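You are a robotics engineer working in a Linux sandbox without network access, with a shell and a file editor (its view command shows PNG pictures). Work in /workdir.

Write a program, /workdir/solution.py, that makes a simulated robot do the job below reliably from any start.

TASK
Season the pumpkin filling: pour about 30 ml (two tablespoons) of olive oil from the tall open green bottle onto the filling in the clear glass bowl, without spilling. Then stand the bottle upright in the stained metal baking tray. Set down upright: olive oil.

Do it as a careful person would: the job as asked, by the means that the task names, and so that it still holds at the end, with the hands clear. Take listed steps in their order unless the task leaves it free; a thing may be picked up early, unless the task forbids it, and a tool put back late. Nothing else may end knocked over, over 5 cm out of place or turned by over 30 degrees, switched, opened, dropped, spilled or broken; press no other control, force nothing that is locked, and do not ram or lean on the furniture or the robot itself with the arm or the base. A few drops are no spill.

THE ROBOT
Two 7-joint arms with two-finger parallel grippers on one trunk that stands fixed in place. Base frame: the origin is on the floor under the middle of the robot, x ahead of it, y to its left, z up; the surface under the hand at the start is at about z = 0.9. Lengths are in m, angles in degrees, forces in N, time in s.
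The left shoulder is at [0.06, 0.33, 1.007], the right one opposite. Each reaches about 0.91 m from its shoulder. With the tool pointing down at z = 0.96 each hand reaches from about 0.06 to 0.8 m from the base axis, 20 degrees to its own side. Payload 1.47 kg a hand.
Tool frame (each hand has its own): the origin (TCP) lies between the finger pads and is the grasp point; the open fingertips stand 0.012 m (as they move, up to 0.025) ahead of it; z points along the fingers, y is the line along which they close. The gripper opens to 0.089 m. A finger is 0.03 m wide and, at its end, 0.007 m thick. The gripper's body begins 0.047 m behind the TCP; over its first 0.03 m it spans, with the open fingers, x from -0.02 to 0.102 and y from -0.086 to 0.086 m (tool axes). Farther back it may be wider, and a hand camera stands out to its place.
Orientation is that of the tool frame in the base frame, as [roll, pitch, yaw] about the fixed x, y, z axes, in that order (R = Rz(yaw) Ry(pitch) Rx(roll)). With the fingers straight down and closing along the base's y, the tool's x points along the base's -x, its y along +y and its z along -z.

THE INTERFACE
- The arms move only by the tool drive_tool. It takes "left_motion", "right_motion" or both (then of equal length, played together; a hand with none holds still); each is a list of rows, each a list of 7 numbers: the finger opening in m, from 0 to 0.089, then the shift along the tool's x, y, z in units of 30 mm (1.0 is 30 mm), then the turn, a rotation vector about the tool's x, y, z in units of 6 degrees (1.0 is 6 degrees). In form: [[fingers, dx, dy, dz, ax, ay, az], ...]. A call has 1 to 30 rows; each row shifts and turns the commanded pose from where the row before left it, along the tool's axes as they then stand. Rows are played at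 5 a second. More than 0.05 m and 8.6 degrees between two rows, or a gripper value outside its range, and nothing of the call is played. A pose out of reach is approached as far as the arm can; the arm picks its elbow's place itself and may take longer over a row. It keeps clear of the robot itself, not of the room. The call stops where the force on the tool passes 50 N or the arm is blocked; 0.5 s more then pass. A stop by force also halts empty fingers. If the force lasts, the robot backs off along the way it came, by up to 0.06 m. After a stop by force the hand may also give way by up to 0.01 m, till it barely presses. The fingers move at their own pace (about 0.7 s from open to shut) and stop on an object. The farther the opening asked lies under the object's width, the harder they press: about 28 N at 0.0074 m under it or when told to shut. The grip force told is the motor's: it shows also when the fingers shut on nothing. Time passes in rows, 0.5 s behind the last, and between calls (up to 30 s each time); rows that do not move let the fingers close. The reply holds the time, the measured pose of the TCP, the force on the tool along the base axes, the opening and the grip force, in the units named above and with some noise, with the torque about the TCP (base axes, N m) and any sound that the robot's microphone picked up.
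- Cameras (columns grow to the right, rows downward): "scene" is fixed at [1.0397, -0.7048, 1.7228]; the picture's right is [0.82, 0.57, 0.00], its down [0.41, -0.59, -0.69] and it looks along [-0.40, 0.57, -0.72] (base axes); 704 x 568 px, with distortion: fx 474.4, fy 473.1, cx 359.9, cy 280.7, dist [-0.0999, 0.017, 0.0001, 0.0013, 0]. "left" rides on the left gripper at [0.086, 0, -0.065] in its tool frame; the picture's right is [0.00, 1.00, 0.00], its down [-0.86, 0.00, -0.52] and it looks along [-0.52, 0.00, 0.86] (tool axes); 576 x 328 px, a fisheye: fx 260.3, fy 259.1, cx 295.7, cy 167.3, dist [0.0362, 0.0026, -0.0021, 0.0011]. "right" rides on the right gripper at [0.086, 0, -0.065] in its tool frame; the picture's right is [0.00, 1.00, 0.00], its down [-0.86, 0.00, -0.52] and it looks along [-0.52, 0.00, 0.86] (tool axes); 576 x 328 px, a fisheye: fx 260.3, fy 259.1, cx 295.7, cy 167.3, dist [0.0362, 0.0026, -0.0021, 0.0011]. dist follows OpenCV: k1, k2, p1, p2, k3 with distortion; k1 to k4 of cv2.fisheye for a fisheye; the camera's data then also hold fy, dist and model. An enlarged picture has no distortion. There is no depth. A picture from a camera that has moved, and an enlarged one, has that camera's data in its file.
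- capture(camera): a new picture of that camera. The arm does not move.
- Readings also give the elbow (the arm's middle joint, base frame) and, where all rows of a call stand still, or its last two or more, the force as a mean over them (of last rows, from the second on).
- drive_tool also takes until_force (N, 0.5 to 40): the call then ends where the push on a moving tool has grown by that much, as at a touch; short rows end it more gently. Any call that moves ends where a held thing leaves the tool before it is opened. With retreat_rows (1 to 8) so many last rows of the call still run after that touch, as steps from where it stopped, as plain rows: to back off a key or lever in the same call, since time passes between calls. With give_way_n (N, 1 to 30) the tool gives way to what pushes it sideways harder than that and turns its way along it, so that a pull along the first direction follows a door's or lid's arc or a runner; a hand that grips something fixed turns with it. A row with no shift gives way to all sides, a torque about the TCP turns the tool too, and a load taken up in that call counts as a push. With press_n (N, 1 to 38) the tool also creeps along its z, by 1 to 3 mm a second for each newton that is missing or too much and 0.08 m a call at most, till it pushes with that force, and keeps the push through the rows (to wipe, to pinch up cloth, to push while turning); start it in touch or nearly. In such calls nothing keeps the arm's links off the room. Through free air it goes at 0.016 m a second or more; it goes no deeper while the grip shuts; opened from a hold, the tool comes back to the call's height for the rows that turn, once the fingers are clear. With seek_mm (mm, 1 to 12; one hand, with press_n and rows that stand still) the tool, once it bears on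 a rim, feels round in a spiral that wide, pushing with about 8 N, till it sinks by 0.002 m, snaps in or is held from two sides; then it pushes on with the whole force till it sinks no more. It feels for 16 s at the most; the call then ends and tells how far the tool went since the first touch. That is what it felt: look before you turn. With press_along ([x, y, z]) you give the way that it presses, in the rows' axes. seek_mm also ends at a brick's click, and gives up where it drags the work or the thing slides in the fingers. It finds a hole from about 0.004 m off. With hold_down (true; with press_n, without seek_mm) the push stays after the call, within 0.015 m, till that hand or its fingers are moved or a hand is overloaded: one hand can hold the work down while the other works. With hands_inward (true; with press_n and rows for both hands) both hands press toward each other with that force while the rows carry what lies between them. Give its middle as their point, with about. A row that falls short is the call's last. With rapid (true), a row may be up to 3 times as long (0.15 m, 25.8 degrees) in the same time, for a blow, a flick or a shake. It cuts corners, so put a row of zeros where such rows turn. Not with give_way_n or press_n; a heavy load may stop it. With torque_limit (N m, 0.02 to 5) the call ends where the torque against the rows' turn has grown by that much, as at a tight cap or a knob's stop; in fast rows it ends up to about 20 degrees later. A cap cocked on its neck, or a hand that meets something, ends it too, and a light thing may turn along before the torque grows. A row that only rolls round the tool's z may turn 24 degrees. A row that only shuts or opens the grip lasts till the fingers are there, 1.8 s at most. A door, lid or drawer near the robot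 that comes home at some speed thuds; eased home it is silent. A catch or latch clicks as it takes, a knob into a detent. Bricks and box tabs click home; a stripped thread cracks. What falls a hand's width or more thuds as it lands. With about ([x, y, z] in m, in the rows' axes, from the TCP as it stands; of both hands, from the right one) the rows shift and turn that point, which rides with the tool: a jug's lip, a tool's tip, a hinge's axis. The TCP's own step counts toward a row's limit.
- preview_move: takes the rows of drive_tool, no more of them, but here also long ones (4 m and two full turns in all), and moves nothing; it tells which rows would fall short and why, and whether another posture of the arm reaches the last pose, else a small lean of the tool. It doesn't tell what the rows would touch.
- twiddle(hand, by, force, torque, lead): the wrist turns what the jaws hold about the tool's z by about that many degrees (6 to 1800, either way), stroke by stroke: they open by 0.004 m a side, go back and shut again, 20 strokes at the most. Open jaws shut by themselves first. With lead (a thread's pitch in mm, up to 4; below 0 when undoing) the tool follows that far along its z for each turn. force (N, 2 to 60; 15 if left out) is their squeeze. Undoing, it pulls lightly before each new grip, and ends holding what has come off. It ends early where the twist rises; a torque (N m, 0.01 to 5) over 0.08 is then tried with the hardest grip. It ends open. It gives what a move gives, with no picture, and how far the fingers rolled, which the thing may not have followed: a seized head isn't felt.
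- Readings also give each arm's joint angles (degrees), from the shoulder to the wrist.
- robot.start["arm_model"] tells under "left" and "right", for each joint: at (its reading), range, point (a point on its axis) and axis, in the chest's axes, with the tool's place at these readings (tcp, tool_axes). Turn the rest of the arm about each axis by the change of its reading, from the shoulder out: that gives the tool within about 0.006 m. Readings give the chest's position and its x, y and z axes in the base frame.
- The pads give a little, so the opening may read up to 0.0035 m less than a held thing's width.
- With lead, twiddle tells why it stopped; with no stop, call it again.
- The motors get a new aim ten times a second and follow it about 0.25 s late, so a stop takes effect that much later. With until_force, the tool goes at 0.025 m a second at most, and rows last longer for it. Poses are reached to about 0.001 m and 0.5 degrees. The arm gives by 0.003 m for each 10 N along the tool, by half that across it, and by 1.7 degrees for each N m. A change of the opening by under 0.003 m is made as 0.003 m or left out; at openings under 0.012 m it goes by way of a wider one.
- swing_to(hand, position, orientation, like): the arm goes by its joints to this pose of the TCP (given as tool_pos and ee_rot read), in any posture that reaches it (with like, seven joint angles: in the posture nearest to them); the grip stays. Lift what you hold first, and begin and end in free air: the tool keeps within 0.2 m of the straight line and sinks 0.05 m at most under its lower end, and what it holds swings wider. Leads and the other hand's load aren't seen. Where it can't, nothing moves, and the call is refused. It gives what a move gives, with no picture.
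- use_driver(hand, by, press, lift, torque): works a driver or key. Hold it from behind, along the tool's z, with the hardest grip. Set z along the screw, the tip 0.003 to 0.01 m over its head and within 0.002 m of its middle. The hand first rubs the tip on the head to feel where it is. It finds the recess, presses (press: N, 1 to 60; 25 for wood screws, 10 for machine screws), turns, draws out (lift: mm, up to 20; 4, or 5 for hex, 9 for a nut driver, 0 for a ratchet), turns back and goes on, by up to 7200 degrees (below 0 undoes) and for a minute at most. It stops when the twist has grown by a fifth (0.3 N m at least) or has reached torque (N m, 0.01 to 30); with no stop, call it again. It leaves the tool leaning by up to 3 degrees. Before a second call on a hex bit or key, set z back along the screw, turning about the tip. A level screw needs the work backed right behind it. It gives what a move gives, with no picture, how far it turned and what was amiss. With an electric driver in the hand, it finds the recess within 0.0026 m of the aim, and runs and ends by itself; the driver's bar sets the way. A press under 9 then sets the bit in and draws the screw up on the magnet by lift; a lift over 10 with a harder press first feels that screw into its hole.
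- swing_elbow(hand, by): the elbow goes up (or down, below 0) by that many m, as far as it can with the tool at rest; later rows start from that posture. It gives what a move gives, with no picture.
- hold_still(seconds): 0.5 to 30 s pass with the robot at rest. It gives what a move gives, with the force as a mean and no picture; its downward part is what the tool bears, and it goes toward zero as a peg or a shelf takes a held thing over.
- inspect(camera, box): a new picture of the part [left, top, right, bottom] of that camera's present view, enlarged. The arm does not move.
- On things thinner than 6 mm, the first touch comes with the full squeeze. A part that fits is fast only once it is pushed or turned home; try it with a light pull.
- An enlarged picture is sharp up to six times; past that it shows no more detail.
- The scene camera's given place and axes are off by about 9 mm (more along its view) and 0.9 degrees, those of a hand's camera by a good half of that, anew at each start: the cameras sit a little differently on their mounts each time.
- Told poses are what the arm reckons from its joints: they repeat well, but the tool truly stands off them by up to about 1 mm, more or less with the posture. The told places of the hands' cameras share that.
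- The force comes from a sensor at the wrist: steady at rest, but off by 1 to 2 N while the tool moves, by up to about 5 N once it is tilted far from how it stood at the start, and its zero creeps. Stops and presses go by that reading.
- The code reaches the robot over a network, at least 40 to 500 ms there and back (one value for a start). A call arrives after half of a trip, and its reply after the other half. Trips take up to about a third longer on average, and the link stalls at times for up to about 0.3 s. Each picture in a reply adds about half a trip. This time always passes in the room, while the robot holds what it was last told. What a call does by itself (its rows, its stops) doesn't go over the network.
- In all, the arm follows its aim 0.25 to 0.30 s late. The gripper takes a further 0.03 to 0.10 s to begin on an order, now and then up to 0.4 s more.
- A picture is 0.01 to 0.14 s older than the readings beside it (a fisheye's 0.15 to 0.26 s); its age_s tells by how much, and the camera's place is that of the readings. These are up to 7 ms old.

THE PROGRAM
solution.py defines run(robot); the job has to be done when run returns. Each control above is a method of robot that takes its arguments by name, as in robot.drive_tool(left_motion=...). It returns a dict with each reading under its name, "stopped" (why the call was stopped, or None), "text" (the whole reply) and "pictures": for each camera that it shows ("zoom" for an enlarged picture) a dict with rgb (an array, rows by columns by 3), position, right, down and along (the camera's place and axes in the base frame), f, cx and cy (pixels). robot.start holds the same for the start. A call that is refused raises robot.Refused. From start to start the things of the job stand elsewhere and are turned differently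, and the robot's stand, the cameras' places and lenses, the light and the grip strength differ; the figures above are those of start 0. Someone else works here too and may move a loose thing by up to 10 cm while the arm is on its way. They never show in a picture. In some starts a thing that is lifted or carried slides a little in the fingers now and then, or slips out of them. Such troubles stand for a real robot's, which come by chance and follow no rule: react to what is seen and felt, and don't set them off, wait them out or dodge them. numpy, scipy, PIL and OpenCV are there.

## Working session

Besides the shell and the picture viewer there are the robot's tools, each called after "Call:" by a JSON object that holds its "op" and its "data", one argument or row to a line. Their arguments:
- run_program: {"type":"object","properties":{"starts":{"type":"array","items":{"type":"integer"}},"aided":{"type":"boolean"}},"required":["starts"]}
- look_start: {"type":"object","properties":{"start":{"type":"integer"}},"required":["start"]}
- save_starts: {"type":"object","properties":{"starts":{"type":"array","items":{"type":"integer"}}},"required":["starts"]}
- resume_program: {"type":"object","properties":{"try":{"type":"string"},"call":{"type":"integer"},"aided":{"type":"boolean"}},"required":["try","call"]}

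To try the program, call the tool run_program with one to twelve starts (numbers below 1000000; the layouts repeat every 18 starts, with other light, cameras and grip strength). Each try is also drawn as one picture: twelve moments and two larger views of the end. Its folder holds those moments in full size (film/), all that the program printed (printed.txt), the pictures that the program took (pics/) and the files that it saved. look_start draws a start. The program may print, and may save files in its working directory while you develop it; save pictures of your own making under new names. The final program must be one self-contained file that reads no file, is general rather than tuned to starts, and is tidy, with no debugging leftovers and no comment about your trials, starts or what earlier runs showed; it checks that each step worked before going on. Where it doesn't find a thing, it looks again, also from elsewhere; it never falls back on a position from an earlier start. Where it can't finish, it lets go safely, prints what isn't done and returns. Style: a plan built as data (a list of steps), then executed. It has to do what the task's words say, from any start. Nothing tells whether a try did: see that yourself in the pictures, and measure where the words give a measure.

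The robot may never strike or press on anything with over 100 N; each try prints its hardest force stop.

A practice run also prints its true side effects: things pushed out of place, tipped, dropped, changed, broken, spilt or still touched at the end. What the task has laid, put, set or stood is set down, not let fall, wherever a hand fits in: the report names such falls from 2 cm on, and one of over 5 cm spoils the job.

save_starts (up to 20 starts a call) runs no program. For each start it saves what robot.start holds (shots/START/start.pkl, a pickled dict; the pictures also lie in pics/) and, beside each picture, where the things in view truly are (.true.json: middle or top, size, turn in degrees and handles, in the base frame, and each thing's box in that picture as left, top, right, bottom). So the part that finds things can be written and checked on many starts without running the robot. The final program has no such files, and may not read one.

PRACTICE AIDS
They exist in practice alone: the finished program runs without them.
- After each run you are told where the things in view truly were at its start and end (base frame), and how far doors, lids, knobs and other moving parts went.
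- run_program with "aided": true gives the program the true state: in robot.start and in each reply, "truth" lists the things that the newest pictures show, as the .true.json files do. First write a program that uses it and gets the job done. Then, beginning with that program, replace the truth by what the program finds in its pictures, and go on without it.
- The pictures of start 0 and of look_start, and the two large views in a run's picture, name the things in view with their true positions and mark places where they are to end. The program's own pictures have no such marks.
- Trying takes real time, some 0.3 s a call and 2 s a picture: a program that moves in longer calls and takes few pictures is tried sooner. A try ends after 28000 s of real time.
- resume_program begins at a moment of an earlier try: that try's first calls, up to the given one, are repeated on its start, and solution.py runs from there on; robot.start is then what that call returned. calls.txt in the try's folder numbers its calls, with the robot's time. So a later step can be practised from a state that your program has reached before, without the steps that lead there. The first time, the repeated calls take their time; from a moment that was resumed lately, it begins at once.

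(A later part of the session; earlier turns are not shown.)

Call:
{"op": "run_program", "data": {
  "starts": [333,303,144,145,147,148,150,151,152,154,157,161],
  "aided": true
}}

```text
start 333: the program ran to its end; ended at 206 s after 132 calls; force stops 0; side effects: spilled 34 ml or g; something was spilt; picture: runs/016_start333/film.png
truly, at the start (base frame, m): olive oil bottle middle [0.472, -0.309, 1.044], turned -104.0 degrees; glass mixing bowl middle [0.703, 0.052, 0.951], turned -90.0 degrees; baking tray top [0.689, -0.31, 0.902], turned -89.0 degrees; lid middle [0.4, -0.35, 0.91], turned -90.0 degrees
truly, at the end (base frame, m): olive oil bottle middle [0.671, -0.318, 1.046], turned -64.0 degrees; glass mixing bowl middle [0.703, 0.052, 0.951], turned -90.0 degrees; baking tray top [0.689, -0.31, 0.902], turned -89.0 degrees; stained baking tray middle [0.689, -0.31, 0.912], turned -89.0 degrees; lid middle [0.4, -0.35, 0.91], turned -90.0 degrees; pumpkin filling middle [0.698, 0.051, 0.932]
Could not line up with the bottle: the bottle is no longer where it was.
Could not line up with the bottle: the bottle is no longer where it was.
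Could not line up with the bottle: the bottle is no longer where it was.
Could not line up with the bottle: the bottle is no longer where it was.
L 135.8 m 0.86 n 5 held 126
L 128.5 m 0.62 n 1 held 126
Tipped to 88.8 degrees: 21 ml poured so far.
L 124.8 m 0.64 n 1 held 126
Tipped to 88.3 degrees: 32 ml poured so far.
Done: about 32 ml poured, and the bottle stands in the tray.
t 205.7 left

start 303: the program ran to its end; ended at 107 s after 68 calls; force stops 0; side effects: spilled 36 ml or g; something was spilt; picture: runs/016_start303/film.png
truly, at the start (base frame, m): olive oil bottle middle [0.274, 0.033, 1.044], turned 32.0 degrees; glass mixing bowl middle [0.603, 0.056, 0.951], turned -4.0 degrees; baking tray top [0.689, -0.31, 0.902], turned -89.0 degrees; pumpkin filling middle [0.603, 0.052, 0.932]; lid middle [0.4, -0.35, 0.91], turned -90.0 degrees
truly, at the end (base frame, m): olive oil bottle middle [0.68, -0.3, 1.046], turned -28.0 degrees; glass mixing bowl middle [0.603, 0.056, 0.951], turned -4.0 degrees; baking tray top [0.689, -0.31, 0.902], turned -89.0 degrees; stained baking tray middle [0.689, -0.31, 0.912], turned -89.0 degrees; lid middle [0.4, -0.35, 0.91], turned -90.0 degrees; piece of pasta dough middle [0.569, -0.63, 0.916]; piece of pasta dough middle [0.689, -0.644, 0.917]; burnt pumpkin scrap middle [0.782, -0.176, 0.904], turned -90.0 degrees
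L 155.0 m 0.94 n 3 held 125 label
L 148.3 m 0.49 n 1 held 126 label
Tipped to 87.2 degrees: 20 ml poured so far.
L 143.5 m 0.29 n 1 held 125 label
Tipped to 86.8 degrees: 33 ml poured so far.
Done: about 33 ml poured, and the bottle stands in the tray.
t 106.6 right

start 144: the program ran to its end; ended at 106 s after 70 calls; force stops 0; side effects: spilled 34 ml or g; something was spilt; picture: runs/016_start144/film.png
truly, at the start (base frame, m): olive oil bottle middle [0.439, 0.095, 1.044], turned 38.0 degrees; glass mixing bowl middle [0.753, 0.102, 0.951], turned -90.0 degrees; baking tray top [0.739, -0.26, 0.902], turned -89.0 degrees; lid middle [0.45, -0.3, 0.91], turned -90.0 degrees
truly, at the end (base frame, m): olive oil bottle middle [0.739, -0.251, 1.046], turned -23.0 degrees; glass mixing bowl middle [0.753, 0.102, 0.951], turned -90.0 degrees; baking tray top [0.739, -0.26, 0.902], turned -89.0 degrees; stained baking tray middle [0.739, -0.26, 0.912], turned -89.0 degrees; piece of pasta dough middle [0.619, -0.58, 0.916]; piece of pasta dough middle [0.738, -0.595, 0.917]; lid middle [0.45, -0.3, 0.91], turned -90.0 degrees; burnt pumpkin scrap middle [0.832, -0.126, 0.904], turned -90.0 degrees; egg middle [0.866, -0.618, 0.928], turned 107.0 degrees; tablespoon middle [0.975, -0.26, 0.909], turned -86.0 degrees
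L 152.0 m 0.96 n 4 held 125 label
L 144.5 m 0.39 n 1 held 125 label
Tipped to 87.4 degrees: 22 ml poured so far.
L 141.5 m 0.61 n 1 held 125 label
Tipped to 86.9 degrees: 30 ml poured so far.
Done: about 30 ml poured, and the bottle stands in the tray.
t 105.8 right

start 145: the program ran to its end; ended at 94 s after 68 calls; force stops 0; side effects: spilled 30 ml or g; something was spilt; picture: runs/016_start145/film.png
truly, at the start (base frame, m): olive oil bottle middle [0.492, 0.035, 1.044], turned -174.0 degrees; glass mixing bowl middle [0.717, 0.091, 0.951], turned 10.0 degrees; baking tray top [0.716, -0.306, 0.902], turned 91.0 degrees; lid middle [0.4, -0.3, 0.91], turned -90.0 degrees
truly, at the end (base frame, m): olive oil bottle middle [0.715, -0.296, 1.046], turned 164.0 degrees; glass mixing bowl middle [0.717, 0.091, 0.951], turned 10.0 degrees; baking tray top [0.716, -0.306, 0.902], turned 91.0 degrees; burnt pumpkin scrap middle [0.621, -0.44, 0.904], turned 90.0 degrees; stained baking tray middle [0.716, -0.306, 0.912], turned 91.0 degrees; piece of pasta dough middle [0.688, -0.595, 0.917]; piece of pasta dough middle [0.569, -0.58, 0.916]; egg middle [0.816, -0.618, 0.928], turned 107.0 degrees; tablespoon middle [0.925, -0.26, 0.909], turned -86.0 degrees; china egg rest middle [0.815, -0.65, 0.907], turned -90.0 degrees; piece of pasta dough middle [0.682, -0.689, 0.917]; lid middle [0.4, -0.3, 0.91], turned -90.0 degrees; ramekin middle [0.94, -0.56, 0.923], turned -90.0 degrees; piece of pasta dough middle [0.573, -0.683, 0.916]; fork middle [0.985, -0.27, 0.911], turned -93.0 degrees; egg middle [0.816, -0.69, 0.928], turned 107.0 degrees
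L 173.3 m 0.99 n 3 held 125 label
L 165.8 m 0.22 n 1 held 125 label
Tipped to 85.7 degrees: 22 ml poured so far.
L 163.0 m 0.50 n 1 held 125 label
Tipped to 85.1 degrees: 30 ml poured so far.
Done: about 30 ml poured, and the bottle stands in the tray.
t 93.8 right

start 147: the program ran to its end; ended at 108 s after 70 calls; force stops 0; side effects: spilled 33 ml or g; something was spilt; picture: runs/016_start147/film.png
truly, at the start (base frame, m): olive oil bottle middle [0.325, -0.011, 1.044], turned -121.0 degrees; glass mixing bowl middle [0.702, 0.052, 0.951], turned -90.0 degrees; baking tray top [0.689, -0.31, 0.902], turned -89.0 degrees; lid middle [0.4, -0.35, 0.91], turned -90.0 degrees; pumpkin filling middle [0.698, 0.051, 0.932]
truly, at the end (base frame, m): olive oil bottle middle [0.679, -0.291, 1.046], turned 158.0 degrees; glass mixing bowl middle [0.702, 0.052, 0.951], turned -90.0 degrees; baking tray top [0.689, -0.31, 0.902], turned -89.0 degrees; stained baking tray middle [0.689, -0.31, 0.912], turned -89.0 degrees; piece of pasta dough middle [0.569, -0.63, 0.916]; lid middle [0.4, -0.35, 0.91], turned -90.0 degrees; piece of pasta dough middle [0.689, -0.644, 0.917]; burnt pumpkin scrap middle [0.782, -0.176, 0.904], turned -90.0 degrees; tablespoon middle [0.925, -0.31, 0.909], turned -86.0 degrees; egg middle [0.816, -0.667, 0.928], turned 107.0 degrees
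L 159.0 m 0.15 n 4 held 133 label
L 152.3 m 0.44 n 1 held 133 label
Tipped to 86.8 degrees: 20 ml poured so far.
L 148.5 m 0.61 n 1 held 133 label
Tipped to 86.4 degrees: 31 ml poured so far.
Done: about 31 ml poured, and the bottle stands in the tray.
t 107.5 right

start 148: the program ran to its end; ended at 150 s after 85 calls; force stops 0; side effects: spilled 19 ml or g; spilled 8 ml, which were soaked up; something was spilt; picture: runs/016_start148/film.png
truly, at the start (base frame, m): olive oil bottle middle [0.434, -0.065, 1.044], turned 70.0 degrees; glass mixing bowl middle [0.703, 0.102, 0.951], turned -90.0 degrees; baking tray top [0.689, -0.26, 0.902], turned -89.0 degrees; lid middle [0.4, -0.3, 0.91], turned -90.0 degrees
truly, at the end (base frame, m): olive oil bottle middle [0.67, -0.264, 1.046], turned 89.0 degrees; glass mixing bowl middle [0.703, 0.102, 0.951], turned -90.0 degrees; baking tray top [0.689, -0.26, 0.902], turned -89.0 degrees; stained baking tray middle [0.689, -0.26, 0.912], turned -89.0 degrees; lid middle [0.4, -0.3, 0.91], turned -90.0 degrees; burnt pumpkin scrap middle [0.782, -0.126, 0.904], turned -90.0 degrees
L 184.3 m 0.21 n 5 held 128 label
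L 176.3 m 0.76 n 1 held 126 label
Tipped to 84.8 degrees: 22 ml poured so far.
L 174.0 m 0.83 n 1 held 126 label
Tipped to 84.2 degrees: 29 ml poured so far.
Done: about 29 ml poured, and the bottle stands in the tray.
t 149.8 left

start 150: the program ran to its end; ended at 118 s after 71 calls; force stops 0; side effects: spilled 33 ml or g; something was spilt; picture: runs/016_start150/film.png
truly, at the start (base frame, m): olive oil bottle middle [0.261, -0.146, 1.044], turned 72.0 degrees; glass mixing bowl middle [0.703, 0.152, 0.951], turned -90.0 degrees; baking tray top [0.689, -0.21, 0.902], turned -89.0 degrees; lid middle [0.4, -0.25, 0.91], turned -90.0 degrees
truly, at the end (base frame, m): olive oil bottle middle [0.68, -0.201, 1.046], turned -7.0 degrees; glass mixing bowl middle [0.703, 0.152, 0.951], turned -90.0 degrees; stained baking tray middle [0.689, -0.21, 0.912], turned -89.0 degrees; piece of pasta dough middle [0.688, -0.545, 0.917]; piece of pasta dough middle [0.569, -0.53, 0.916]; egg middle [0.816, -0.568, 0.928], turned 107.0 degrees; tablespoon middle [0.925, -0.21, 0.909], turned -86.0 degrees; lid middle [0.4, -0.25, 0.91], turned -90.0 degrees; burnt pumpkin scrap middle [0.782, -0.076, 0.904], turned -90.0 degrees
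truly, parts that move: pasta machine crank turns from 0 (shut) to 360 (open) degrees: 0 at the start, 0 to 0 on the way, 0 at the end; pasta machine geared roller turns from 0 (shut) to 360 (open) degrees: 0 at the start, 0 to 0 on the way, 0 at the end
L 155.3 m 0.71 n 4 held 124 label
L 149.3 m 0.58 n 1 held 124 label
Tipped to 87.2 degrees: 17 ml poured so far.
L 144.8 m 0.35 n 1 held 125 label
Tipped to 87.0 degrees: 30 ml poured so far.
Done: about 30 ml poured, and the bottle stands in the tray.
t 118.2 right

start 151: the program ran to its end; ended at 125 s after 82 calls; force stops 0; side effects: spilled 23 ml or g; spilled 7 ml, which were soaked up; something was spilt; picture: runs/016_start151/film.png
truly, at the start (base frame, m): olive oil bottle middle [0.242, 0.03, 1.044], turned -43.0 degrees; glass mixing bowl middle [0.655, 0.158, 0.951], turned 90.0 degrees; baking tray top [0.689, -0.21, 0.902], turned -89.0 degrees; lid middle [0.4, -0.25, 0.91], turned -90.0 degrees; pumpkin filling middle [0.659, 0.158, 0.932]
truly, at the end (base frame, m): olive oil bottle middle [0.673, -0.213, 1.046], turned 37.0 degrees; glass mixing bowl middle [0.655, 0.158, 0.951], turned 90.0 degrees; stained baking tray middle [0.689, -0.21, 0.912], turned -89.0 degrees; burnt pumpkin scrap middle [0.782, -0.076, 0.904], turned -90.0 degrees; lid middle [0.4, -0.25, 0.91], turned -90.0 degrees; pumpkin filling middle [0.659, 0.158, 0.932]
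truly, parts that move: pasta machine crank turns from 0 (shut) to 360 (open) degrees: 0 at the start, 0 to 0 on the way, 0 at the end; pasta machine geared roller turns from 0 (shut) to 360 (open) degrees: 0 at the start, 0 to 0 on the way, 0 at the end
L 144.0 m 0.35 n 5 held 125 label
L 136.8 m 0.49 n 1 held 125 label
Tipped to 88.1 degrees: 21 ml poured so far.
L 132.8 m 0.30 n 1 held 125 label
Tipped to 87.6 degrees: 33 ml poured so far.
Done: about 33 ml poured, and the bottle stands in the tray.
t 124.8 left

start 152: the program ran to its end; ended at 124 s after 83 calls; force stops 0; side effects: spilled 23 ml or g; spilled 10 ml, which were soaked up; something was spilt; picture: runs/016_start152/film.png
truly, at the start (base frame, m): olive oil bottle middle [0.495, 0.026, 1.044], turned 66.0 degrees; glass mixing bowl middle [0.683, 0.105, 0.951], turned -3.0 degrees; baking tray top [0.739, -0.26, 0.902], turned -89.0 degrees; lid middle [0.45, -0.3, 0.91], turned -90.0 degrees
truly, at the end (base frame, m): olive oil bottle middle [0.725, -0.205, 1.046], turned 83.0 degrees; glass mixing bowl middle [0.683, 0.105, 0.951], turned -3.0 degrees; baking tray top [0.739, -0.26, 0.902], turned -89.0 degrees; stained baking tray middle [0.739, -0.26, 0.912], turned -89.0 degrees; lid middle [0.45, -0.3, 0.91], turned -90.0 degrees; burnt pumpkin scrap middle [0.832, -0.126, 0.904], turned -90.0 degrees; pumpkin filling middle [0.683, 0.101, 0.932]
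L 175.5 m 0.63 n 5 held 131 label
L 168.3 m 0.95 n 1 held 138 label
Tipped to 85.5 degrees: 21 ml poured so far.
L 164.5 m 0.34 n 1 held 138 label
Tipped to 85.0 degrees: 32 ml poured so far.
Done: about 32 ml poured, and the bottle stands in the tray.
t 123.5 left

start 154: the program ran to its end; ended at 129 s after 89 calls; force stops 0; side effects: spilled 19 ml or g; spilled 11 ml, which were soaked up; something was spilt; picture: runs/016_start154/film.png
truly, at the start (base frame, m): olive oil bottle middle [0.471, -0.116, 1.044], turned -106.0 degrees; glass mixing bowl middle [0.752, 0.102, 0.951], turned -90.0 degrees; baking tray top [0.739, -0.26, 0.902], turned -89.0 degrees; lid middle [0.45, -0.3, 0.91], turned -90.0 degrees
truly, at the end (base frame, m): olive oil bottle middle [0.708, -0.253, 1.046], turned -106.0 degrees; glass mixing bowl middle [0.752, 0.102, 0.951], turned -90.0 degrees; baking tray top [0.739, -0.26, 0.902], turned -89.0 degrees; stained baking tray middle [0.739, -0.26, 0.912], turned -89.0 degrees; lid middle [0.45, -0.3, 0.91], turned -90.0 degrees; burnt pumpkin scrap middle [0.832, -0.126, 0.904], turned -90.0 degrees
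truly, parts that move: pepper mill head turns from 0 (shut) to 360 (open) degrees: 0 at the start, 0 to 0 on the way, 0 at the end
L 174.0 m 0.62 n 6 held 124 label
L 165.8 m 0.77 n 1 held 124 label
Tipped to 85.6 degrees: 24 ml poured so far.
L 163.8 m 0.92 n 1 held 124 label
Tipped to 84.8 degrees: 30 ml poured so far.
Done: about 30 ml poured, and the bottle stands in the tray.
t 128.7 left

start 157: the program ran to its end; ended at 105 s after 67 calls; force stops 0; side effects: spilled 33 ml or g; something was spilt; picture: runs/016_start157/film.png
truly, at the start (base frame, m): olive oil bottle middle [0.428, 0.041, 1.044], turned 2.0 degrees; glass mixing bowl middle [0.752, 0.152, 0.951], turned -90.0 degrees; baking tray top [0.725, -0.223, 0.902], turned -81.0 degrees; lid middle [0.45, -0.25, 0.91], turned -90.0 degrees
truly, at the end (base frame, m): olive oil bottle middle [0.716, -0.2, 1.046], turned -17.0 degrees; glass mixing bowl middle [0.752, 0.152, 0.951], turned -90.0 degrees; baking tray top [0.725, -0.223, 0.902], turned -81.0 degrees; stained baking tray middle [0.725, -0.223, 0.912], turned -81.0 degrees; piece of pasta dough middle [0.619, -0.53, 0.916]; piece of pasta dough middle [0.739, -0.544, 0.917]; lid middle [0.45, -0.25, 0.91], turned -90.0 degrees; burnt pumpkin scrap middle [0.798, -0.076, 0.904], turned -82.0 degrees; egg middle [0.866, -0.567, 0.928], turned 107.0 degrees
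truly, parts that move: pasta machine crank turns from 0 (shut) to 360 (open) degrees: 0 at the start, 0 to 0 on the way, 0 at the end; pasta machine geared roller turns from 0 (shut) to 360 (open) degrees: 0 at the start, 0 to 0 on the way, 0 at the end
L 159.3 m 0.77 n 3 held 126 label
L 151.3 m 0.88 n 1 held 126 label
Tipped to 86.8 degrees: 23 ml poured so far.
L 149.0 m 0.76 n 1 held 126 label
Tipped to 86.1 degrees: 30 ml poured so far.
Done: about 30 ml poured, and the bottle stands in the tray.
t 104.6 right

start 161: the program ran to its end; ended at 119 s after 79 calls; force stops 0; side effects: spilled 31 ml or g; something was spilt; picture: runs/016_start161/film.png
truly, at the start (base frame, m): olive oil bottle middle [0.48, 0.025, 1.044], turned -3.0 degrees; glass mixing bowl middle [0.703, 0.102, 0.951], turned -90.0 degrees; baking tray top [0.689, -0.26, 0.902], turned -89.0 degrees; lid middle [0.4, -0.3, 0.91], turned -90.0 degrees
truly, at the end (base frame, m): olive oil bottle middle [0.681, -0.267, 1.046], turned -3.0 degrees; glass mixing bowl middle [0.703, 0.102, 0.951], turned -90.0 degrees; baking tray top [0.689, -0.26, 0.902], turned -89.0 degrees; stained baking tray middle [0.689, -0.26, 0.912], turned -89.0 degrees; piece of pasta dough middle [0.688, -0.595, 0.917]; piece of pasta dough middle [0.569, -0.58, 0.916]; egg middle [0.816, -0.618, 0.928], turned 107.0 degrees; tablespoon middle [0.925, -0.26, 0.909], turned -86.0 degrees; burnt pumpkin scrap middle [0.782, -0.126, 0.904], turned -90.0 degrees; lid middle [0.4, -0.3, 0.91], turned -90.0 degrees; piece of pasta dough middle [0.682, -0.689, 0.917]; china egg rest middle [0.815, -0.65, 0.907], turned -90.0 degrees; piece of pasta dough middle [0.573, -0.683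, 0.916]; ramekin middle [0.94, -0.56, 0.923], turned -90.0 degrees; fork middle [0.985, -0.27, 0.911], turned -93.0 degrees
L 149.8 m 0.04 n 6 held 127 label
L 138.5 m 0.36 n 1 held 127 label
Tipped to 87.6 degrees: 15 ml poured so far.
L 133.8 m 0.53 n 1 held 127 label
Tipped to 88.0 degrees: 29 ml poured so far.
Done: about 29 ml poured, and the bottle stands in the tray.
t 118.7 right
```

```bash
cd /workdir/dev; ./build.sh; cmp ../solution.py good_v2.py && echo same; ls; cat build.sh; wc -l p*.py; cat true_ml.json
```

```text
1331 /workdir/solution.py
same
aid1.py
aid2.py
base.py
build.sh
cache_003_start4_mounts.pkl
cache_005_start58_mounts.pkl
cache_006_start18_mounts.pkl
cache_006_start19_mounts.pkl
cache_006_start20_mounts.pkl
cache_006_start21_mounts.pkl
cache_006_start23_mounts.pkl
cache_006_start24_mounts.pkl
cache_006_start25_mounts.pkl
cache_006_start26_mounts.pkl
cache_006_start28_mounts.pkl
cache_006_start29_mounts.pkl
cache_006_start30_mounts.pkl
e1.py
e2.py
e3.py
ev.py
feas.py
feas2.py
feas3.py
feas4.py
feas5.py
feas6.py
fing.pkl
fing.py
fing2.py
flow.pkl
flow.py
flow2.py
flowrows.pkl
force.py
good_v1.py
good_v2.py
hand_data.py
ikfit.py
inhand.pkl
inhand2.pkl
j1.py
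j2.py
j3.py
j4.py
j5.py
jdata.pkl
k1.py
k2.py
kin.py
lens.npy
lens.py
lens2.py
lib.py
mode_cal.py
mode_cramped.py
mode_label.py
mode_label2.py
mode_moved.py
mode_scan.py
mode_spill.py
old_p0b.txt
old_p3b.txt
old_p4.txt
old_p4b.txt
old_p5b.txt
onset.py
p0_head.py
p1_plan.py
p2_view.py
p3_see.py
p4_gauge.py
p5_job.py
pick.py
prof.py
prof2.py
q1.py
r1.npy
r1.py
ref.pkl
rel.py
s2.py
sheet.py
show.py
sil.pkl
sil.py
sil2.pkl
sil2.py
slips.py
spheres.py
t1.py
t10.py
t11.py
t12.py
t13.py
t14.py
t15.py
t2.py
t3.py
t4.py
t5.py
t6.py
t7.py
t8.py
t9.py
topview.py
true_ml.json
v1.py
v2.py
v3.py
v4.py
v5.py
v6.py
v7.py
v8.py
views.pkl
z2.py
zapp.pkl
zdata.pkl
zdata.py
#!/bin/bash
cd /workdir/dev; cat p0_head.py p1_plan.py p2_view.py p3_see.py p4_gauge.py p5_job.py "$@" > /workdir/solution.py; python -m pyflakes /workdir/solution.py 2>/dev/null; python -c "import ast;ast.parse(open('/workdir/solution.py').read())" && wc -l /workdir/solution.py
  126 p0_head.py
  282 p1_plan.py
  126 p2_view.py
  188 p3_see.py
  107 p4_gauge.py
  502 p5_job.py
    5 pick.py
   20 prof.py
   28 prof2.py
 1384 total
{"009/39": 23, "009/40": 15, "009/41": 18, "009/42": 25, "009/43": 33, "009/44": 23, "009/46": 24, "009/47": 21, "009/48": 25, "009/49": 10, "009/50": 23, "009/51": 25, "010/52": 28, "010/53": 23, "010/54": 5, "010/55": 24, "010/56": 23, "010/57": 27, "010/59": 25, "010/60": 17, "010/61": 25, "010/62": 25, "010/63": 25, "010/64": 19, "011/100": 28, "011/101": 29, "011/102": 27, "011/103": 30, "011/104": 29, "011/105": 33, "011/106": 31, "011/107": 30, "011/108": 28, "011/109": 26, "011/110": 27, "011/111": 24}
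```

```bash
cd /workdir; cat solution.py | sed -n 1,420p
```

```text
"""Pour about 30 ml of olive oil onto the filling, then stand the bottle in the baking tray."""
import itertools
import warnings
from dataclasses import dataclass, replace

import cv2
import numpy as np
from scipy.ndimage import gaussian_filter1d
from scipy.spatial.transform import Rotation

# The things (m). Heights on the bottle count from its bottom.
TABLE_Z = 0.9
BOTTLE_HEIGHT, BOTTLE_HALF, BOTTLE_CORNER, NECK_RADIUS = 0.288, 0.0305, 0.0143, 0.0135
SHOULDER_HEIGHTS = np.linspace(0.19, 0.23, 9)
SHOULDER_WIDTHS = np.array([1.0, 0.99, 0.92, 0.785, 0.625, 0.445, 0.265, 0.08, 0.0])
BOWL_RADIUS, BOWL_TOP, FILLING_Z = 0.112, 1.001, 0.945
TRAY_HALF, TRAY_TOP, TRAY_FLOOR = (0.226, 0.161), 0.925, 0.902
CLUTTER_TOP = 0.93

# How the bottle is handled (m, degrees, N).
GRIP_HEIGHT = 0.125
STANDOFF = 0.10
HOVER_PITCH = 25.0
# Grasps are sought in tiers: (stand-off, skews against the bottle's face, the worth that ends the search).
GRASP_TIERS = ((STANDOFF, (0,), 0.7), (0.075, (0,), 0.2), (0.075, (7, -7), 0.1), (0.075, (14, -14), 0.0))
CARRY_GAP = 0.045
OPEN, SHUT = 0.089, 0.0
LEG_POSES = 8
LIFT_SLIDE, POUR_SLIDE, CARRY_SLIDE = 0.012, 0.03, 0.045
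BOTTLE_MOVED, BOWL_MOVED = 0.025, 0.035
LEAST_WEIGHT = 3.5
MOST_SETBACKS = 20

# The pour (ml, m, degrees).
POUR_ML, POUR_SLACK = 30.0, 2.0
FIRST_SHARE = 0.7
ML_PER_M = 2900.0
ONSET_EMPTY, ONSET_PER_M = 96.2, 82.0
FLOW_ML, FLOW_POWER = 0.86, 2.45
# The glass shifts a line of sight: (heights at which it enters the bottle, the shift along the level).
GLASS_BEND = ((0.1898, 0.1968, 0.222), (-0.0041, 0.0014, 0.0005))
DWELL_ROWS = 8
MOST_GOES = 6

# The robot.
WATCH_HEIGHT = 1.29
WATCH_POSTS = (((0.25, 0.42, 1.38), (0.48, -0.05, 0.95)), ((0.45, 0.48, 1.36), (0.42, -0.05, 0.95)))
ROW_SHIFT, ROW_TURN, ROWS_A_CALL = 0.03, np.radians(6), 30
HANDS = ("right", "left")
CAMERAS = ("scene",) + HANDS
CAMERA_PLACE = np.array([0.086, 0.0, -0.065])
CAMERA_AXES = Rotation.from_matrix([[0, 1, 0], [-0.856, 0, -0.517], [-0.517, 0, 0.856]]).as_matrix()
UP = np.array([0.0, 0.0, 1.0])


class Trouble(Exception):
    """A step did not work out."""


class Cramped(Trouble):
    """A step did not work out for lack of room; another grasp may do."""


class Hopeless(Trouble):
    """A step did not work out, and trying it again would do harm."""


# ---------------------------------------------------------------- geometry

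def unit(v):
    return np.asarray(v, float) / np.linalg.norm(v)


def heading(azimuth):
    return np.array([np.cos(np.radians(azimuth)), np.sin(np.radians(azimuth)), 0.0])


def wrap(angle, period=360.0):
    return (angle + period / 2) % period - period / 2


def at(xy, z):
    return np.array([xy[0], xy[1], z])


def turn(vector):
    return cv2.Rodrigues(np.asarray(vector, float))[0]


def turn_between(first, second):
    """Rotation vector (base axes) that takes one orientation to another."""
    return Rotation.from_matrix(second @ first.T).as_rotvec()


def level_hand(azimuth, roll=0.0):
    """Tool axes with the fingers level along an azimuth, the camera on top, then rolled."""
    z = heading(azimuth)
    return np.column_stack([UP, np.cross(z, UP), z]) @ turn([0, 0, np.radians(roll)])


def azimuth_of(axes):
    return np.degrees(np.arctan2(axes[1, 2], axes[0, 2]))


def alike(first, second, distance, angle):
    """Whether two poses lie within a distance and an angle of each other."""
    turned = np.degrees(np.linalg.norm(turn_between(first[1], second[1])))
    return np.linalg.norm(first[0] - second[0]) < distance and turned < angle


def well_inside(tray, place, margin):
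    """Whether a place lies at least a margin inside the tray's outer edge."""
    offset = at(place[:2] - tray[0], 0)
    return all(abs(offset @ heading(tray[1] + 90 * i)) < TRAY_HALF[i] - margin for i in (0, 1))


def line(start, goal, step=0.03, angle=8.0):
    """Evenly spaced poses from one pose (left out) to another."""
    shift, spin = goal[0] - start[0], turn_between(start[1], goal[1])
    count = int(np.ceil(max(np.linalg.norm(shift) / step, np.degrees(np.linalg.norm(spin)) / angle, 1e-6)))
    return [(start[0] + shift * t, turn(spin * t) @ start[1]) for t in np.arange(1, count + 1) / count]


def through(start, goals, **spacing):
    return [pose for a, b in zip([start] + goals, goals) for pose in line(a, b, **spacing)]


# ---------------------------------------------------------------- the arms' model

HAND_BALLS = np.array([
    [0, 0, -0.25, 0.05], [0, 0, -0.19, 0.045], [0, 0, -0.14, 0.045], [0, 0, -0.09, 0.045],
    [-0.045, 0, -0.085, 0.027], [0.05, 0, -0.10, 0.015], [0.086, 0, -0.068, 0.02],
    [0, 0.06, -0.055, 0.026], [0, -0.06, -0.055, 0.026], [0, 0.045, -0.005, 0.017], [0, -0.045, -0.005, 0.017]])
FINGER_BALLS = 5
MAST_XY, MAST_RADIUS = np.array([-0.08, 0.0]), 0.06


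class ArmModel:
    """Kinematics of one arm, and balls that cover its links."""

    def __init__(self, start, hand):
        model = start["arm_model"][hand]
        chest, origin = np.array(start["chest axes"], float).T, np.array(start["chest position"], float)
        self.rest, self.range = np.radians(model["at"]), np.radians(model["range"])
        self.points = np.array(model["point"]) @ chest.T + origin
        self.axes = np.array([unit(chest @ axis) for axis in model["axis"]])
        self.cross = np.array([np.cross(np.eye(3), axis) for axis in self.axes])
        self.tcp = chest @ model["tcp"] + origin
        self.tool = Rotation.from_matrix(chest @ np.array(model["tool_axes"]).T).as_matrix()
        self.shoulder = self.points[0]

    def forward(self, joints):
        """TCP, tool axes, and a point on and the direction of each joint's axis."""
        change = (joints - self.rest)[:, None, None]
        turns = np.eye(3) + np.sin(change) * self.cross + (1 - np.cos(change)) * (self.cross @ self.cross)
        rot, shift, points, axes = np.eye(3), np.zeros(3), np.empty((7, 3)), np.empty((7, 3))
        for i in range(7):
            points[i], axes[i] = rot @ self.points[i] + shift, rot @ self.axes[i]
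            rot = rot @ turns[i]
            shift = points[i] - rot @ self.points[i]
        return rot @ self.tcp + shift, rot @ self.tool, points, axes

    def solve(self, pose, joints, rounds=8):
        """The joints that reach a pose by the least change, as the arm's own control does; or None."""
        for _ in range(rounds):
            tcp, tool, points, axes = self.forward(joints)
            error = np.concatenate([pose[0] - tcp, 0.3 * cv2.Rodrigues(pose[1] @ tool.T)[0][:, 0]])
            if error @ error < 1e-6:
                return joints
            jacobian = np.vstack([np.cross(axes, tcp - points).T, 0.3 * axes.T])
            step = jacobian.T @ np.linalg.solve(jacobian @ jacobian.T + 1e-4 * np.eye(6), error)
            joints = np.clip(joints + step * min(1.0, 0.4 / np.abs(step).max()), *self.range.T)
        return None

    def postures(self, pose, joints):
        """Distinct ways to reach a pose, with the elbow and the wrist in various places."""
        found = []
        aim = pose[0] - 0.25 * pose[1][:, 2] - self.shoulder
        pan = np.arctan2(aim[1], aim[0]) * np.sign(self.axes[0, 2])
        for swivel, side in itertools.product((0.0, 0.6, -0.6, 1.1, -1.1), (1, -1)):
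            seed = np.array([pan - swivel, 0.3 * abs(swivel), swivel, 2.0, 1.7 * side, 1.2, -2.3 * side])
            for guess in ([joints] if not found and swivel == 0 and side == 1 else []) + [seed]:
                q = self.solve(pose, guess, rounds=25)
                if q is not None and all(np.abs(q - other).max() > 0.25 for other in found):
                    found.append(q)
        return found

    def balls(self, joints):
        """Centres and radii: three for the upper arm, three for the elbow, then forearm and hand."""
        tcp, tool, points, axes = self.forward(joints)
        shoulder, top, elbow, wrist = points[1:5]
        fore = axes[4] * np.sign(axes[4] @ (wrist - elbow))
        bend = wrist - 0.3425 * fore
        links = [(shoulder + 0.04 * axes[1], 0.085), (0.6 * shoulder + 0.4 * top + 0.03 * axes[1], 0.08),
                 (0.25 * shoulder + 0.75 * top, 0.06),
                 (elbow, 0.06), (elbow - 0.07 * axes[3], 0.055), (bend - 0.04 * axes[3] + 0.03 * fore, 0.06),
                 (bend + 0.12 * fore, 0.05), (bend + 0.19 * fore + 0.01 * axes[5], 0.05),
                 (wrist - 0.08 * fore + 0.055 * axes[5], 0.045), (wrist + 0.055 * axes[5], 0.045), (wrist, 0.05)]
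        centres = np.vstack([[centre for centre, _ in links], tcp + HAND_BALLS[:, :3] @ tool.T])
        return centres, np.concatenate([[radius for _, radius in links], HAND_BALLS[:, 3]])


def post_gap(centres, radii, xy, radius, top):
    """Distance of balls from an upright cylinder."""
    aside = np.linalg.norm(centres[:, :2] - xy, axis=1) - radius
    above = centres[:, 2] - top
    return np.hypot(np.maximum(aside, 0), np.maximum(above, 0)) + np.minimum(np.maximum(aside, above), 0) - radii


@dataclass(frozen=True)
class Room:
    """What an arm has to keep clear of."""
    other: tuple
    bowl: np.ndarray = None
    bottle: np.ndarray = None
    leeway: float = 0.0
    grasping: bool = False
    held_at: float = None

    def gap(self, model, joints):
        centres, radii = model.balls(joints)
        own_base = post_gap(centres[8:], radii[8:], model.shoulder[:2], 0.07, model.shoulder[2])
        own_upper = np.linalg.norm(centres[8:, None] - centres[:3], axis=2) - radii[8:, None] - radii[:3]
        other = np.linalg.norm(centres[:, None] - self.other[0], axis=2) - radii[:, None] - self.other[1]
        floor = np.where(np.abs(centres[:, 1]) + radii > 0.68, TABLE_Z + 0.2, CLUTTER_TOP)
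        gaps = [own_base.min(), own_upper.min(), other.min() - 0.02, (centres[:, 2] - radii - floor)[3:].min(),
                post_gap(centres, radii, MAST_XY, MAST_RADIUS, 2.0).min()]
        if self.bottle is not None:
            count = len(radii) - (FINGER_BALLS + 3 if self.grasping else 0)
            for radius, height in ((0.04, 0.22), (0.017 + self.leeway, BOTTLE_HEIGHT)):
                gaps.append(post_gap(centres, radii, self.bottle, radius, TABLE_Z + height)[:count].min())
        if self.bowl is not None:
            gaps.append(post_gap(centres, radii, self.bowl, BOWL_RADIUS, BOWL_TOP).min())
        if self.bowl is not None and self.held_at is not None:
            tcp, tool = model.forward(joints)[:2]
            along = np.array([0.03, 0.07, 0.11, 0.15, 0.19, 0.27]) - self.held_at
            held = tcp + along[:, None] * tool[:, 0]
            gaps.append(post_gap(held, np.array([0.036] * 5 + [0.018]), self.bowl, BOWL_RADIUS, BOWL_TOP).min())
        return min(gaps)


def slack(model, room, joints):
    """How comfortable a posture is: 1 is ample room, 0 is touching something or at a joint's end."""
    to_limit = np.minimum(joints - model.range[:, 0], model.range[:, 1] - joints).min()
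    stretch = joints[3] - np.radians(28)
    return min(1.0, room.gap(model, joints) / 0.025, (to_limit - 0.03) / 0.2, stretch / 0.3)


def rehearse(model, room, joints, poses, need=0.0):
    """Follow poses on the model. Gives the least slack and the last joints; gives up at or below need."""
    least = 1.0
    for pose in poses:
        reached = model.solve(pose, joints)
        if reached is None or np.abs(reached - joints).max() > 0.6:
            return -1.0, joints
        joints = reached
        least = min(least, slack(model, room, joints))
        if least <= need:
            break
    return least, joints


# ---------------------------------------------------------------- the motions of the job

def watch_pose(eye, target):
    """The hand's pose that puts its camera at eye, upright and looking at target."""
    along = unit(np.subtract(target, eye))
    right = unit(np.cross(along, UP))
    axes = np.column_stack([right, np.cross(along, right), along]) @ CAMERA_AXES
    return np.array(eye) - axes @ CAMERA_PLACE, axes


def grasp_poses(bottle, azimuth, standoff):
    """Above the bottle and looking down at it, just behind it, and round it."""
    axes = level_hand(azimuth)
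    grasp = at(bottle, TABLE_Z + GRIP_HEIGHT)
    return [(grasp - (standoff + 0.02) * axes[:, 2] + 0.22 * UP, axes @ turn([0, -np.radians(HOVER_PITCH), 0])),
            (grasp - standoff * axes[:, 2], axes), (grasp, axes)]


def pour_pose(bowl, azimuth, way, tilt, held_at):
    """The hand's pose that tilts the bottle (way: +1 or -1 about the fingers) with its lip over the bowl."""
    axes = level_hand(azimuth, way * tilt)
    toward = way * level_hand(azimuth)[:, 1]
    back = np.interp(tilt, [0, 45, 70], [0.205, 0.205, 0.172])
    height = np.interp(tilt, [0, 15, 45, 70, 85], [CARRY_GAP, 0.05, 0.045, 0.03, 0.035])
    pivot = at(bowl, TABLE_Z + GRIP_HEIGHT + height) - back * toward
    return pivot + (held_at - GRIP_HEIGHT) * axes[:, 0], axes


def carry_routes(start, goal, bowl, model):
    """Level ways between two poses: straight, or bowed away from the bowl or from the shoulder."""
    middle = (start[0] + goal[0]) / 2
    axes = turn(turn_between(start[1], goal[1]) / 2) @ start[1]
    away = [unit(at(middle[:2] - centre, 0)) for centre in (bowl, model.shoulder[:2])]
    return [[goal]] + [[(middle + shift, axes), goal] for shift in (0.07 * away[0], 0.1 * away[1], 0.14 * away[0])]


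def best_route(model, room, joints, start, goal, need=0.0):
    best = (-1.0, joints, None)
    for route in carry_routes(start, goal, room.bowl, model):
        least, end = rehearse(model, room, joints, through(start, route, step=0.04, angle=12), max(need, best[0]))
        if least > max(need, best[0]):
            best = (least, end, route)
        if least > 0.8 or (best[2] is None and least < 0 and model.solve(goal, end, rounds=20) is None):
            break
    return best


def plan_set_down(model, room, joints, tray, need=0.0, enough=0.85):
    """The best way to carry the bottle to the tray, lower it and draw back: (slack, route) or None."""
    start, best = model.forward(joints)[:2], None
    centre, yaw = tray
    inward = heading(yaw) * np.sign(heading(yaw) @ at(model.shoulder[:2] - centre, 0))
    spots = [(0.0, centre)] + [(shift, centre + shift * inward[:2]) for shift in (0.05, 0.1)]
    swings = sorted(range(-120, 121, 20), key=abs)
    for (shift, spot), swing in itertools.product(spots, swings):
        axes = level_hand(azimuth_of(start[1]) + swing)
        down = at(spot, TRAY_FLOOR + room.held_at)
        above = (down + CARRY_GAP * UP, axes)
        floor = (best[0] if best else need) + 3 * shift
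        if floor >= 1 or np.linalg.norm(down - 0.25 * axes[:, 2] - model.shoulder) > 0.72:
            continue
        least, q, route = best_route(model, room, joints, start, above, floor)
        if route is None:
            continue
        clear = (down - STANDOFF * axes[:, 2] + 0.02 * UP, axes)
        last, _ = rehearse(model, replace(room, held_at=None), q, through(above, [(down, axes), clear], step=0.05))
        if min(least, last) > floor:
            best = (min(least, last) - 3 * shift, route)
            if best[0] >= enough:
                break
    return best


def plan_pour(model, room, joints, tray, need=0.0, enough=0.8):
    """The best place to pour from that also leads on to the tray: (slack, route, azimuth, way) or None."""
    start, best = model.forward(joints)[:2], None
    for swing, way in itertools.product(sorted(range(-160, 161, 20), key=abs), (1, -1)):
        azimuth = azimuth_of(start[1]) + swing
        station = pour_pose(room.bowl, azimuth, way, 0, room.held_at)
        floor = best[0] if best else need
        wrist = station[0] - 0.25 * station[1][:, 2]
        if station[0][0] > room.bowl[0] + 0.05 or np.linalg.norm(wrist - model.shoulder) > 0.68:
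            continue
        least, q, route = best_route(model, room, joints, start, station, floor)
        if route is None:
            continue
        tilts = [pour_pose(room.bowl, azimuth, way, tilt, room.held_at) for tilt in (15, 30, 45, 60, 75, 92)]
        least = min(least, rehearse(model, room, q, tilts, floor)[0])
        onward = plan_set_down(model, room, q, tray, floor, min(least, enough)) if least > floor else None
        if onward:
            best = (min(least, onward[0]), route, azimuth, way)
            if best[0] >= enough:
                break
    return best


def rehearse_swing(model, room, start, goal):
    """The least slack on the straight way between two sets of joint angles."""
    return min(slack(model, room, start + (goal - start) * t) for t in np.linspace(0.05, 1, 20))


def rehearse_entry(model, room, joints, near, grasp):
    """Follow the hand from behind the bottle round it and up with it."""
    lifted = (grasp[0] + CARRY_GAP * UP, grasp[1])
    return rehearse(model, replace(room, grasping=True), joints, through(near, [grasp, lifted], step=0.05))


@dataclass(frozen=True)
class Grasp:
    """From which side the bottle is taken, and the joints with which the hand hovers before it."""
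    hand: str
    azimuth: float
    skew: float
    standoff: float
    hover: np.ndarray


def grasp_options(hand, model, room, joints, yaw, skew, standoff):
    """Each face and posture in which an arm can take the bottle: (slack, grasp, joints with the bottle lifted)."""
    for azimuth in wrap(yaw + skew + np.arange(4) * 90.0):
        hover, near, grasp = grasp_poses(room.bottle, azimuth, standoff)
        for q in model.postures(near, joints):
            rise, above = rehearse(model, room, q, [near] + line(near, hover, step=0.05))
            enter, lifted = rehearse_entry(model, room, q, near, grasp) if rise > 0 else (rise, q)
            if enter > 0:
                swing = rehearse_swing(model, replace(room, leeway=0.04), joints, above)
                yield min(rise, enter, swing), Grasp(hand, azimuth, skew, standoff, above), lifted


def plan_grasp(models, joints, bottle, yaw, bowl, tray, liking):
    """The grasp, by either arm, that leaves the most room for the whole job; or None."""
    rooms = {hand: Room(models[other].balls(joints[other]), bowl, bottle) for hand, other in zip(HANDS, HANDS[::-1])}
    best, best_worth = None, 0.0
    for standoff, skews, enough in GRASP_TIERS:
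        options = [option for hand in HANDS for skew in skews
                   for option in grasp_options(hand, models[hand], rooms[hand], joints[hand], yaw, skew, standoff)]
        for least, grasp, lifted in sorted(options, key=lambda option: -min(option[0], 0.8) * liking(option[1])):
            need = best_worth / liking(grasp) + 0.02
            if min(least, 0.8) > need:
                room = replace(rooms[grasp.hand], bottle=None, held_at=GRIP_HEIGHT)
                pour = plan_pour(models[grasp.hand], room, lifted, tray, need, min(least, 0.8))
                if pour:
                    best, best_worth = grasp, min(least, pour[0], 0.8) * liking(grasp)
        if best_worth > enough:
            break
    return best


# ---------------------------------------------------------------- pictures

class View:
    """A picture, with its camera's geometry."""

    def __init__(self, picture):
        self.rgb = np.asarray(picture["rgb"], np.float32)
        self.eye = np.array(picture["position"], float)
        self.axes = np.array([picture[name] for name in ("right", "down", "along")], float)
        self.focal = np.array([picture["f"], picture.get("fy", picture["f"])], float)
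```

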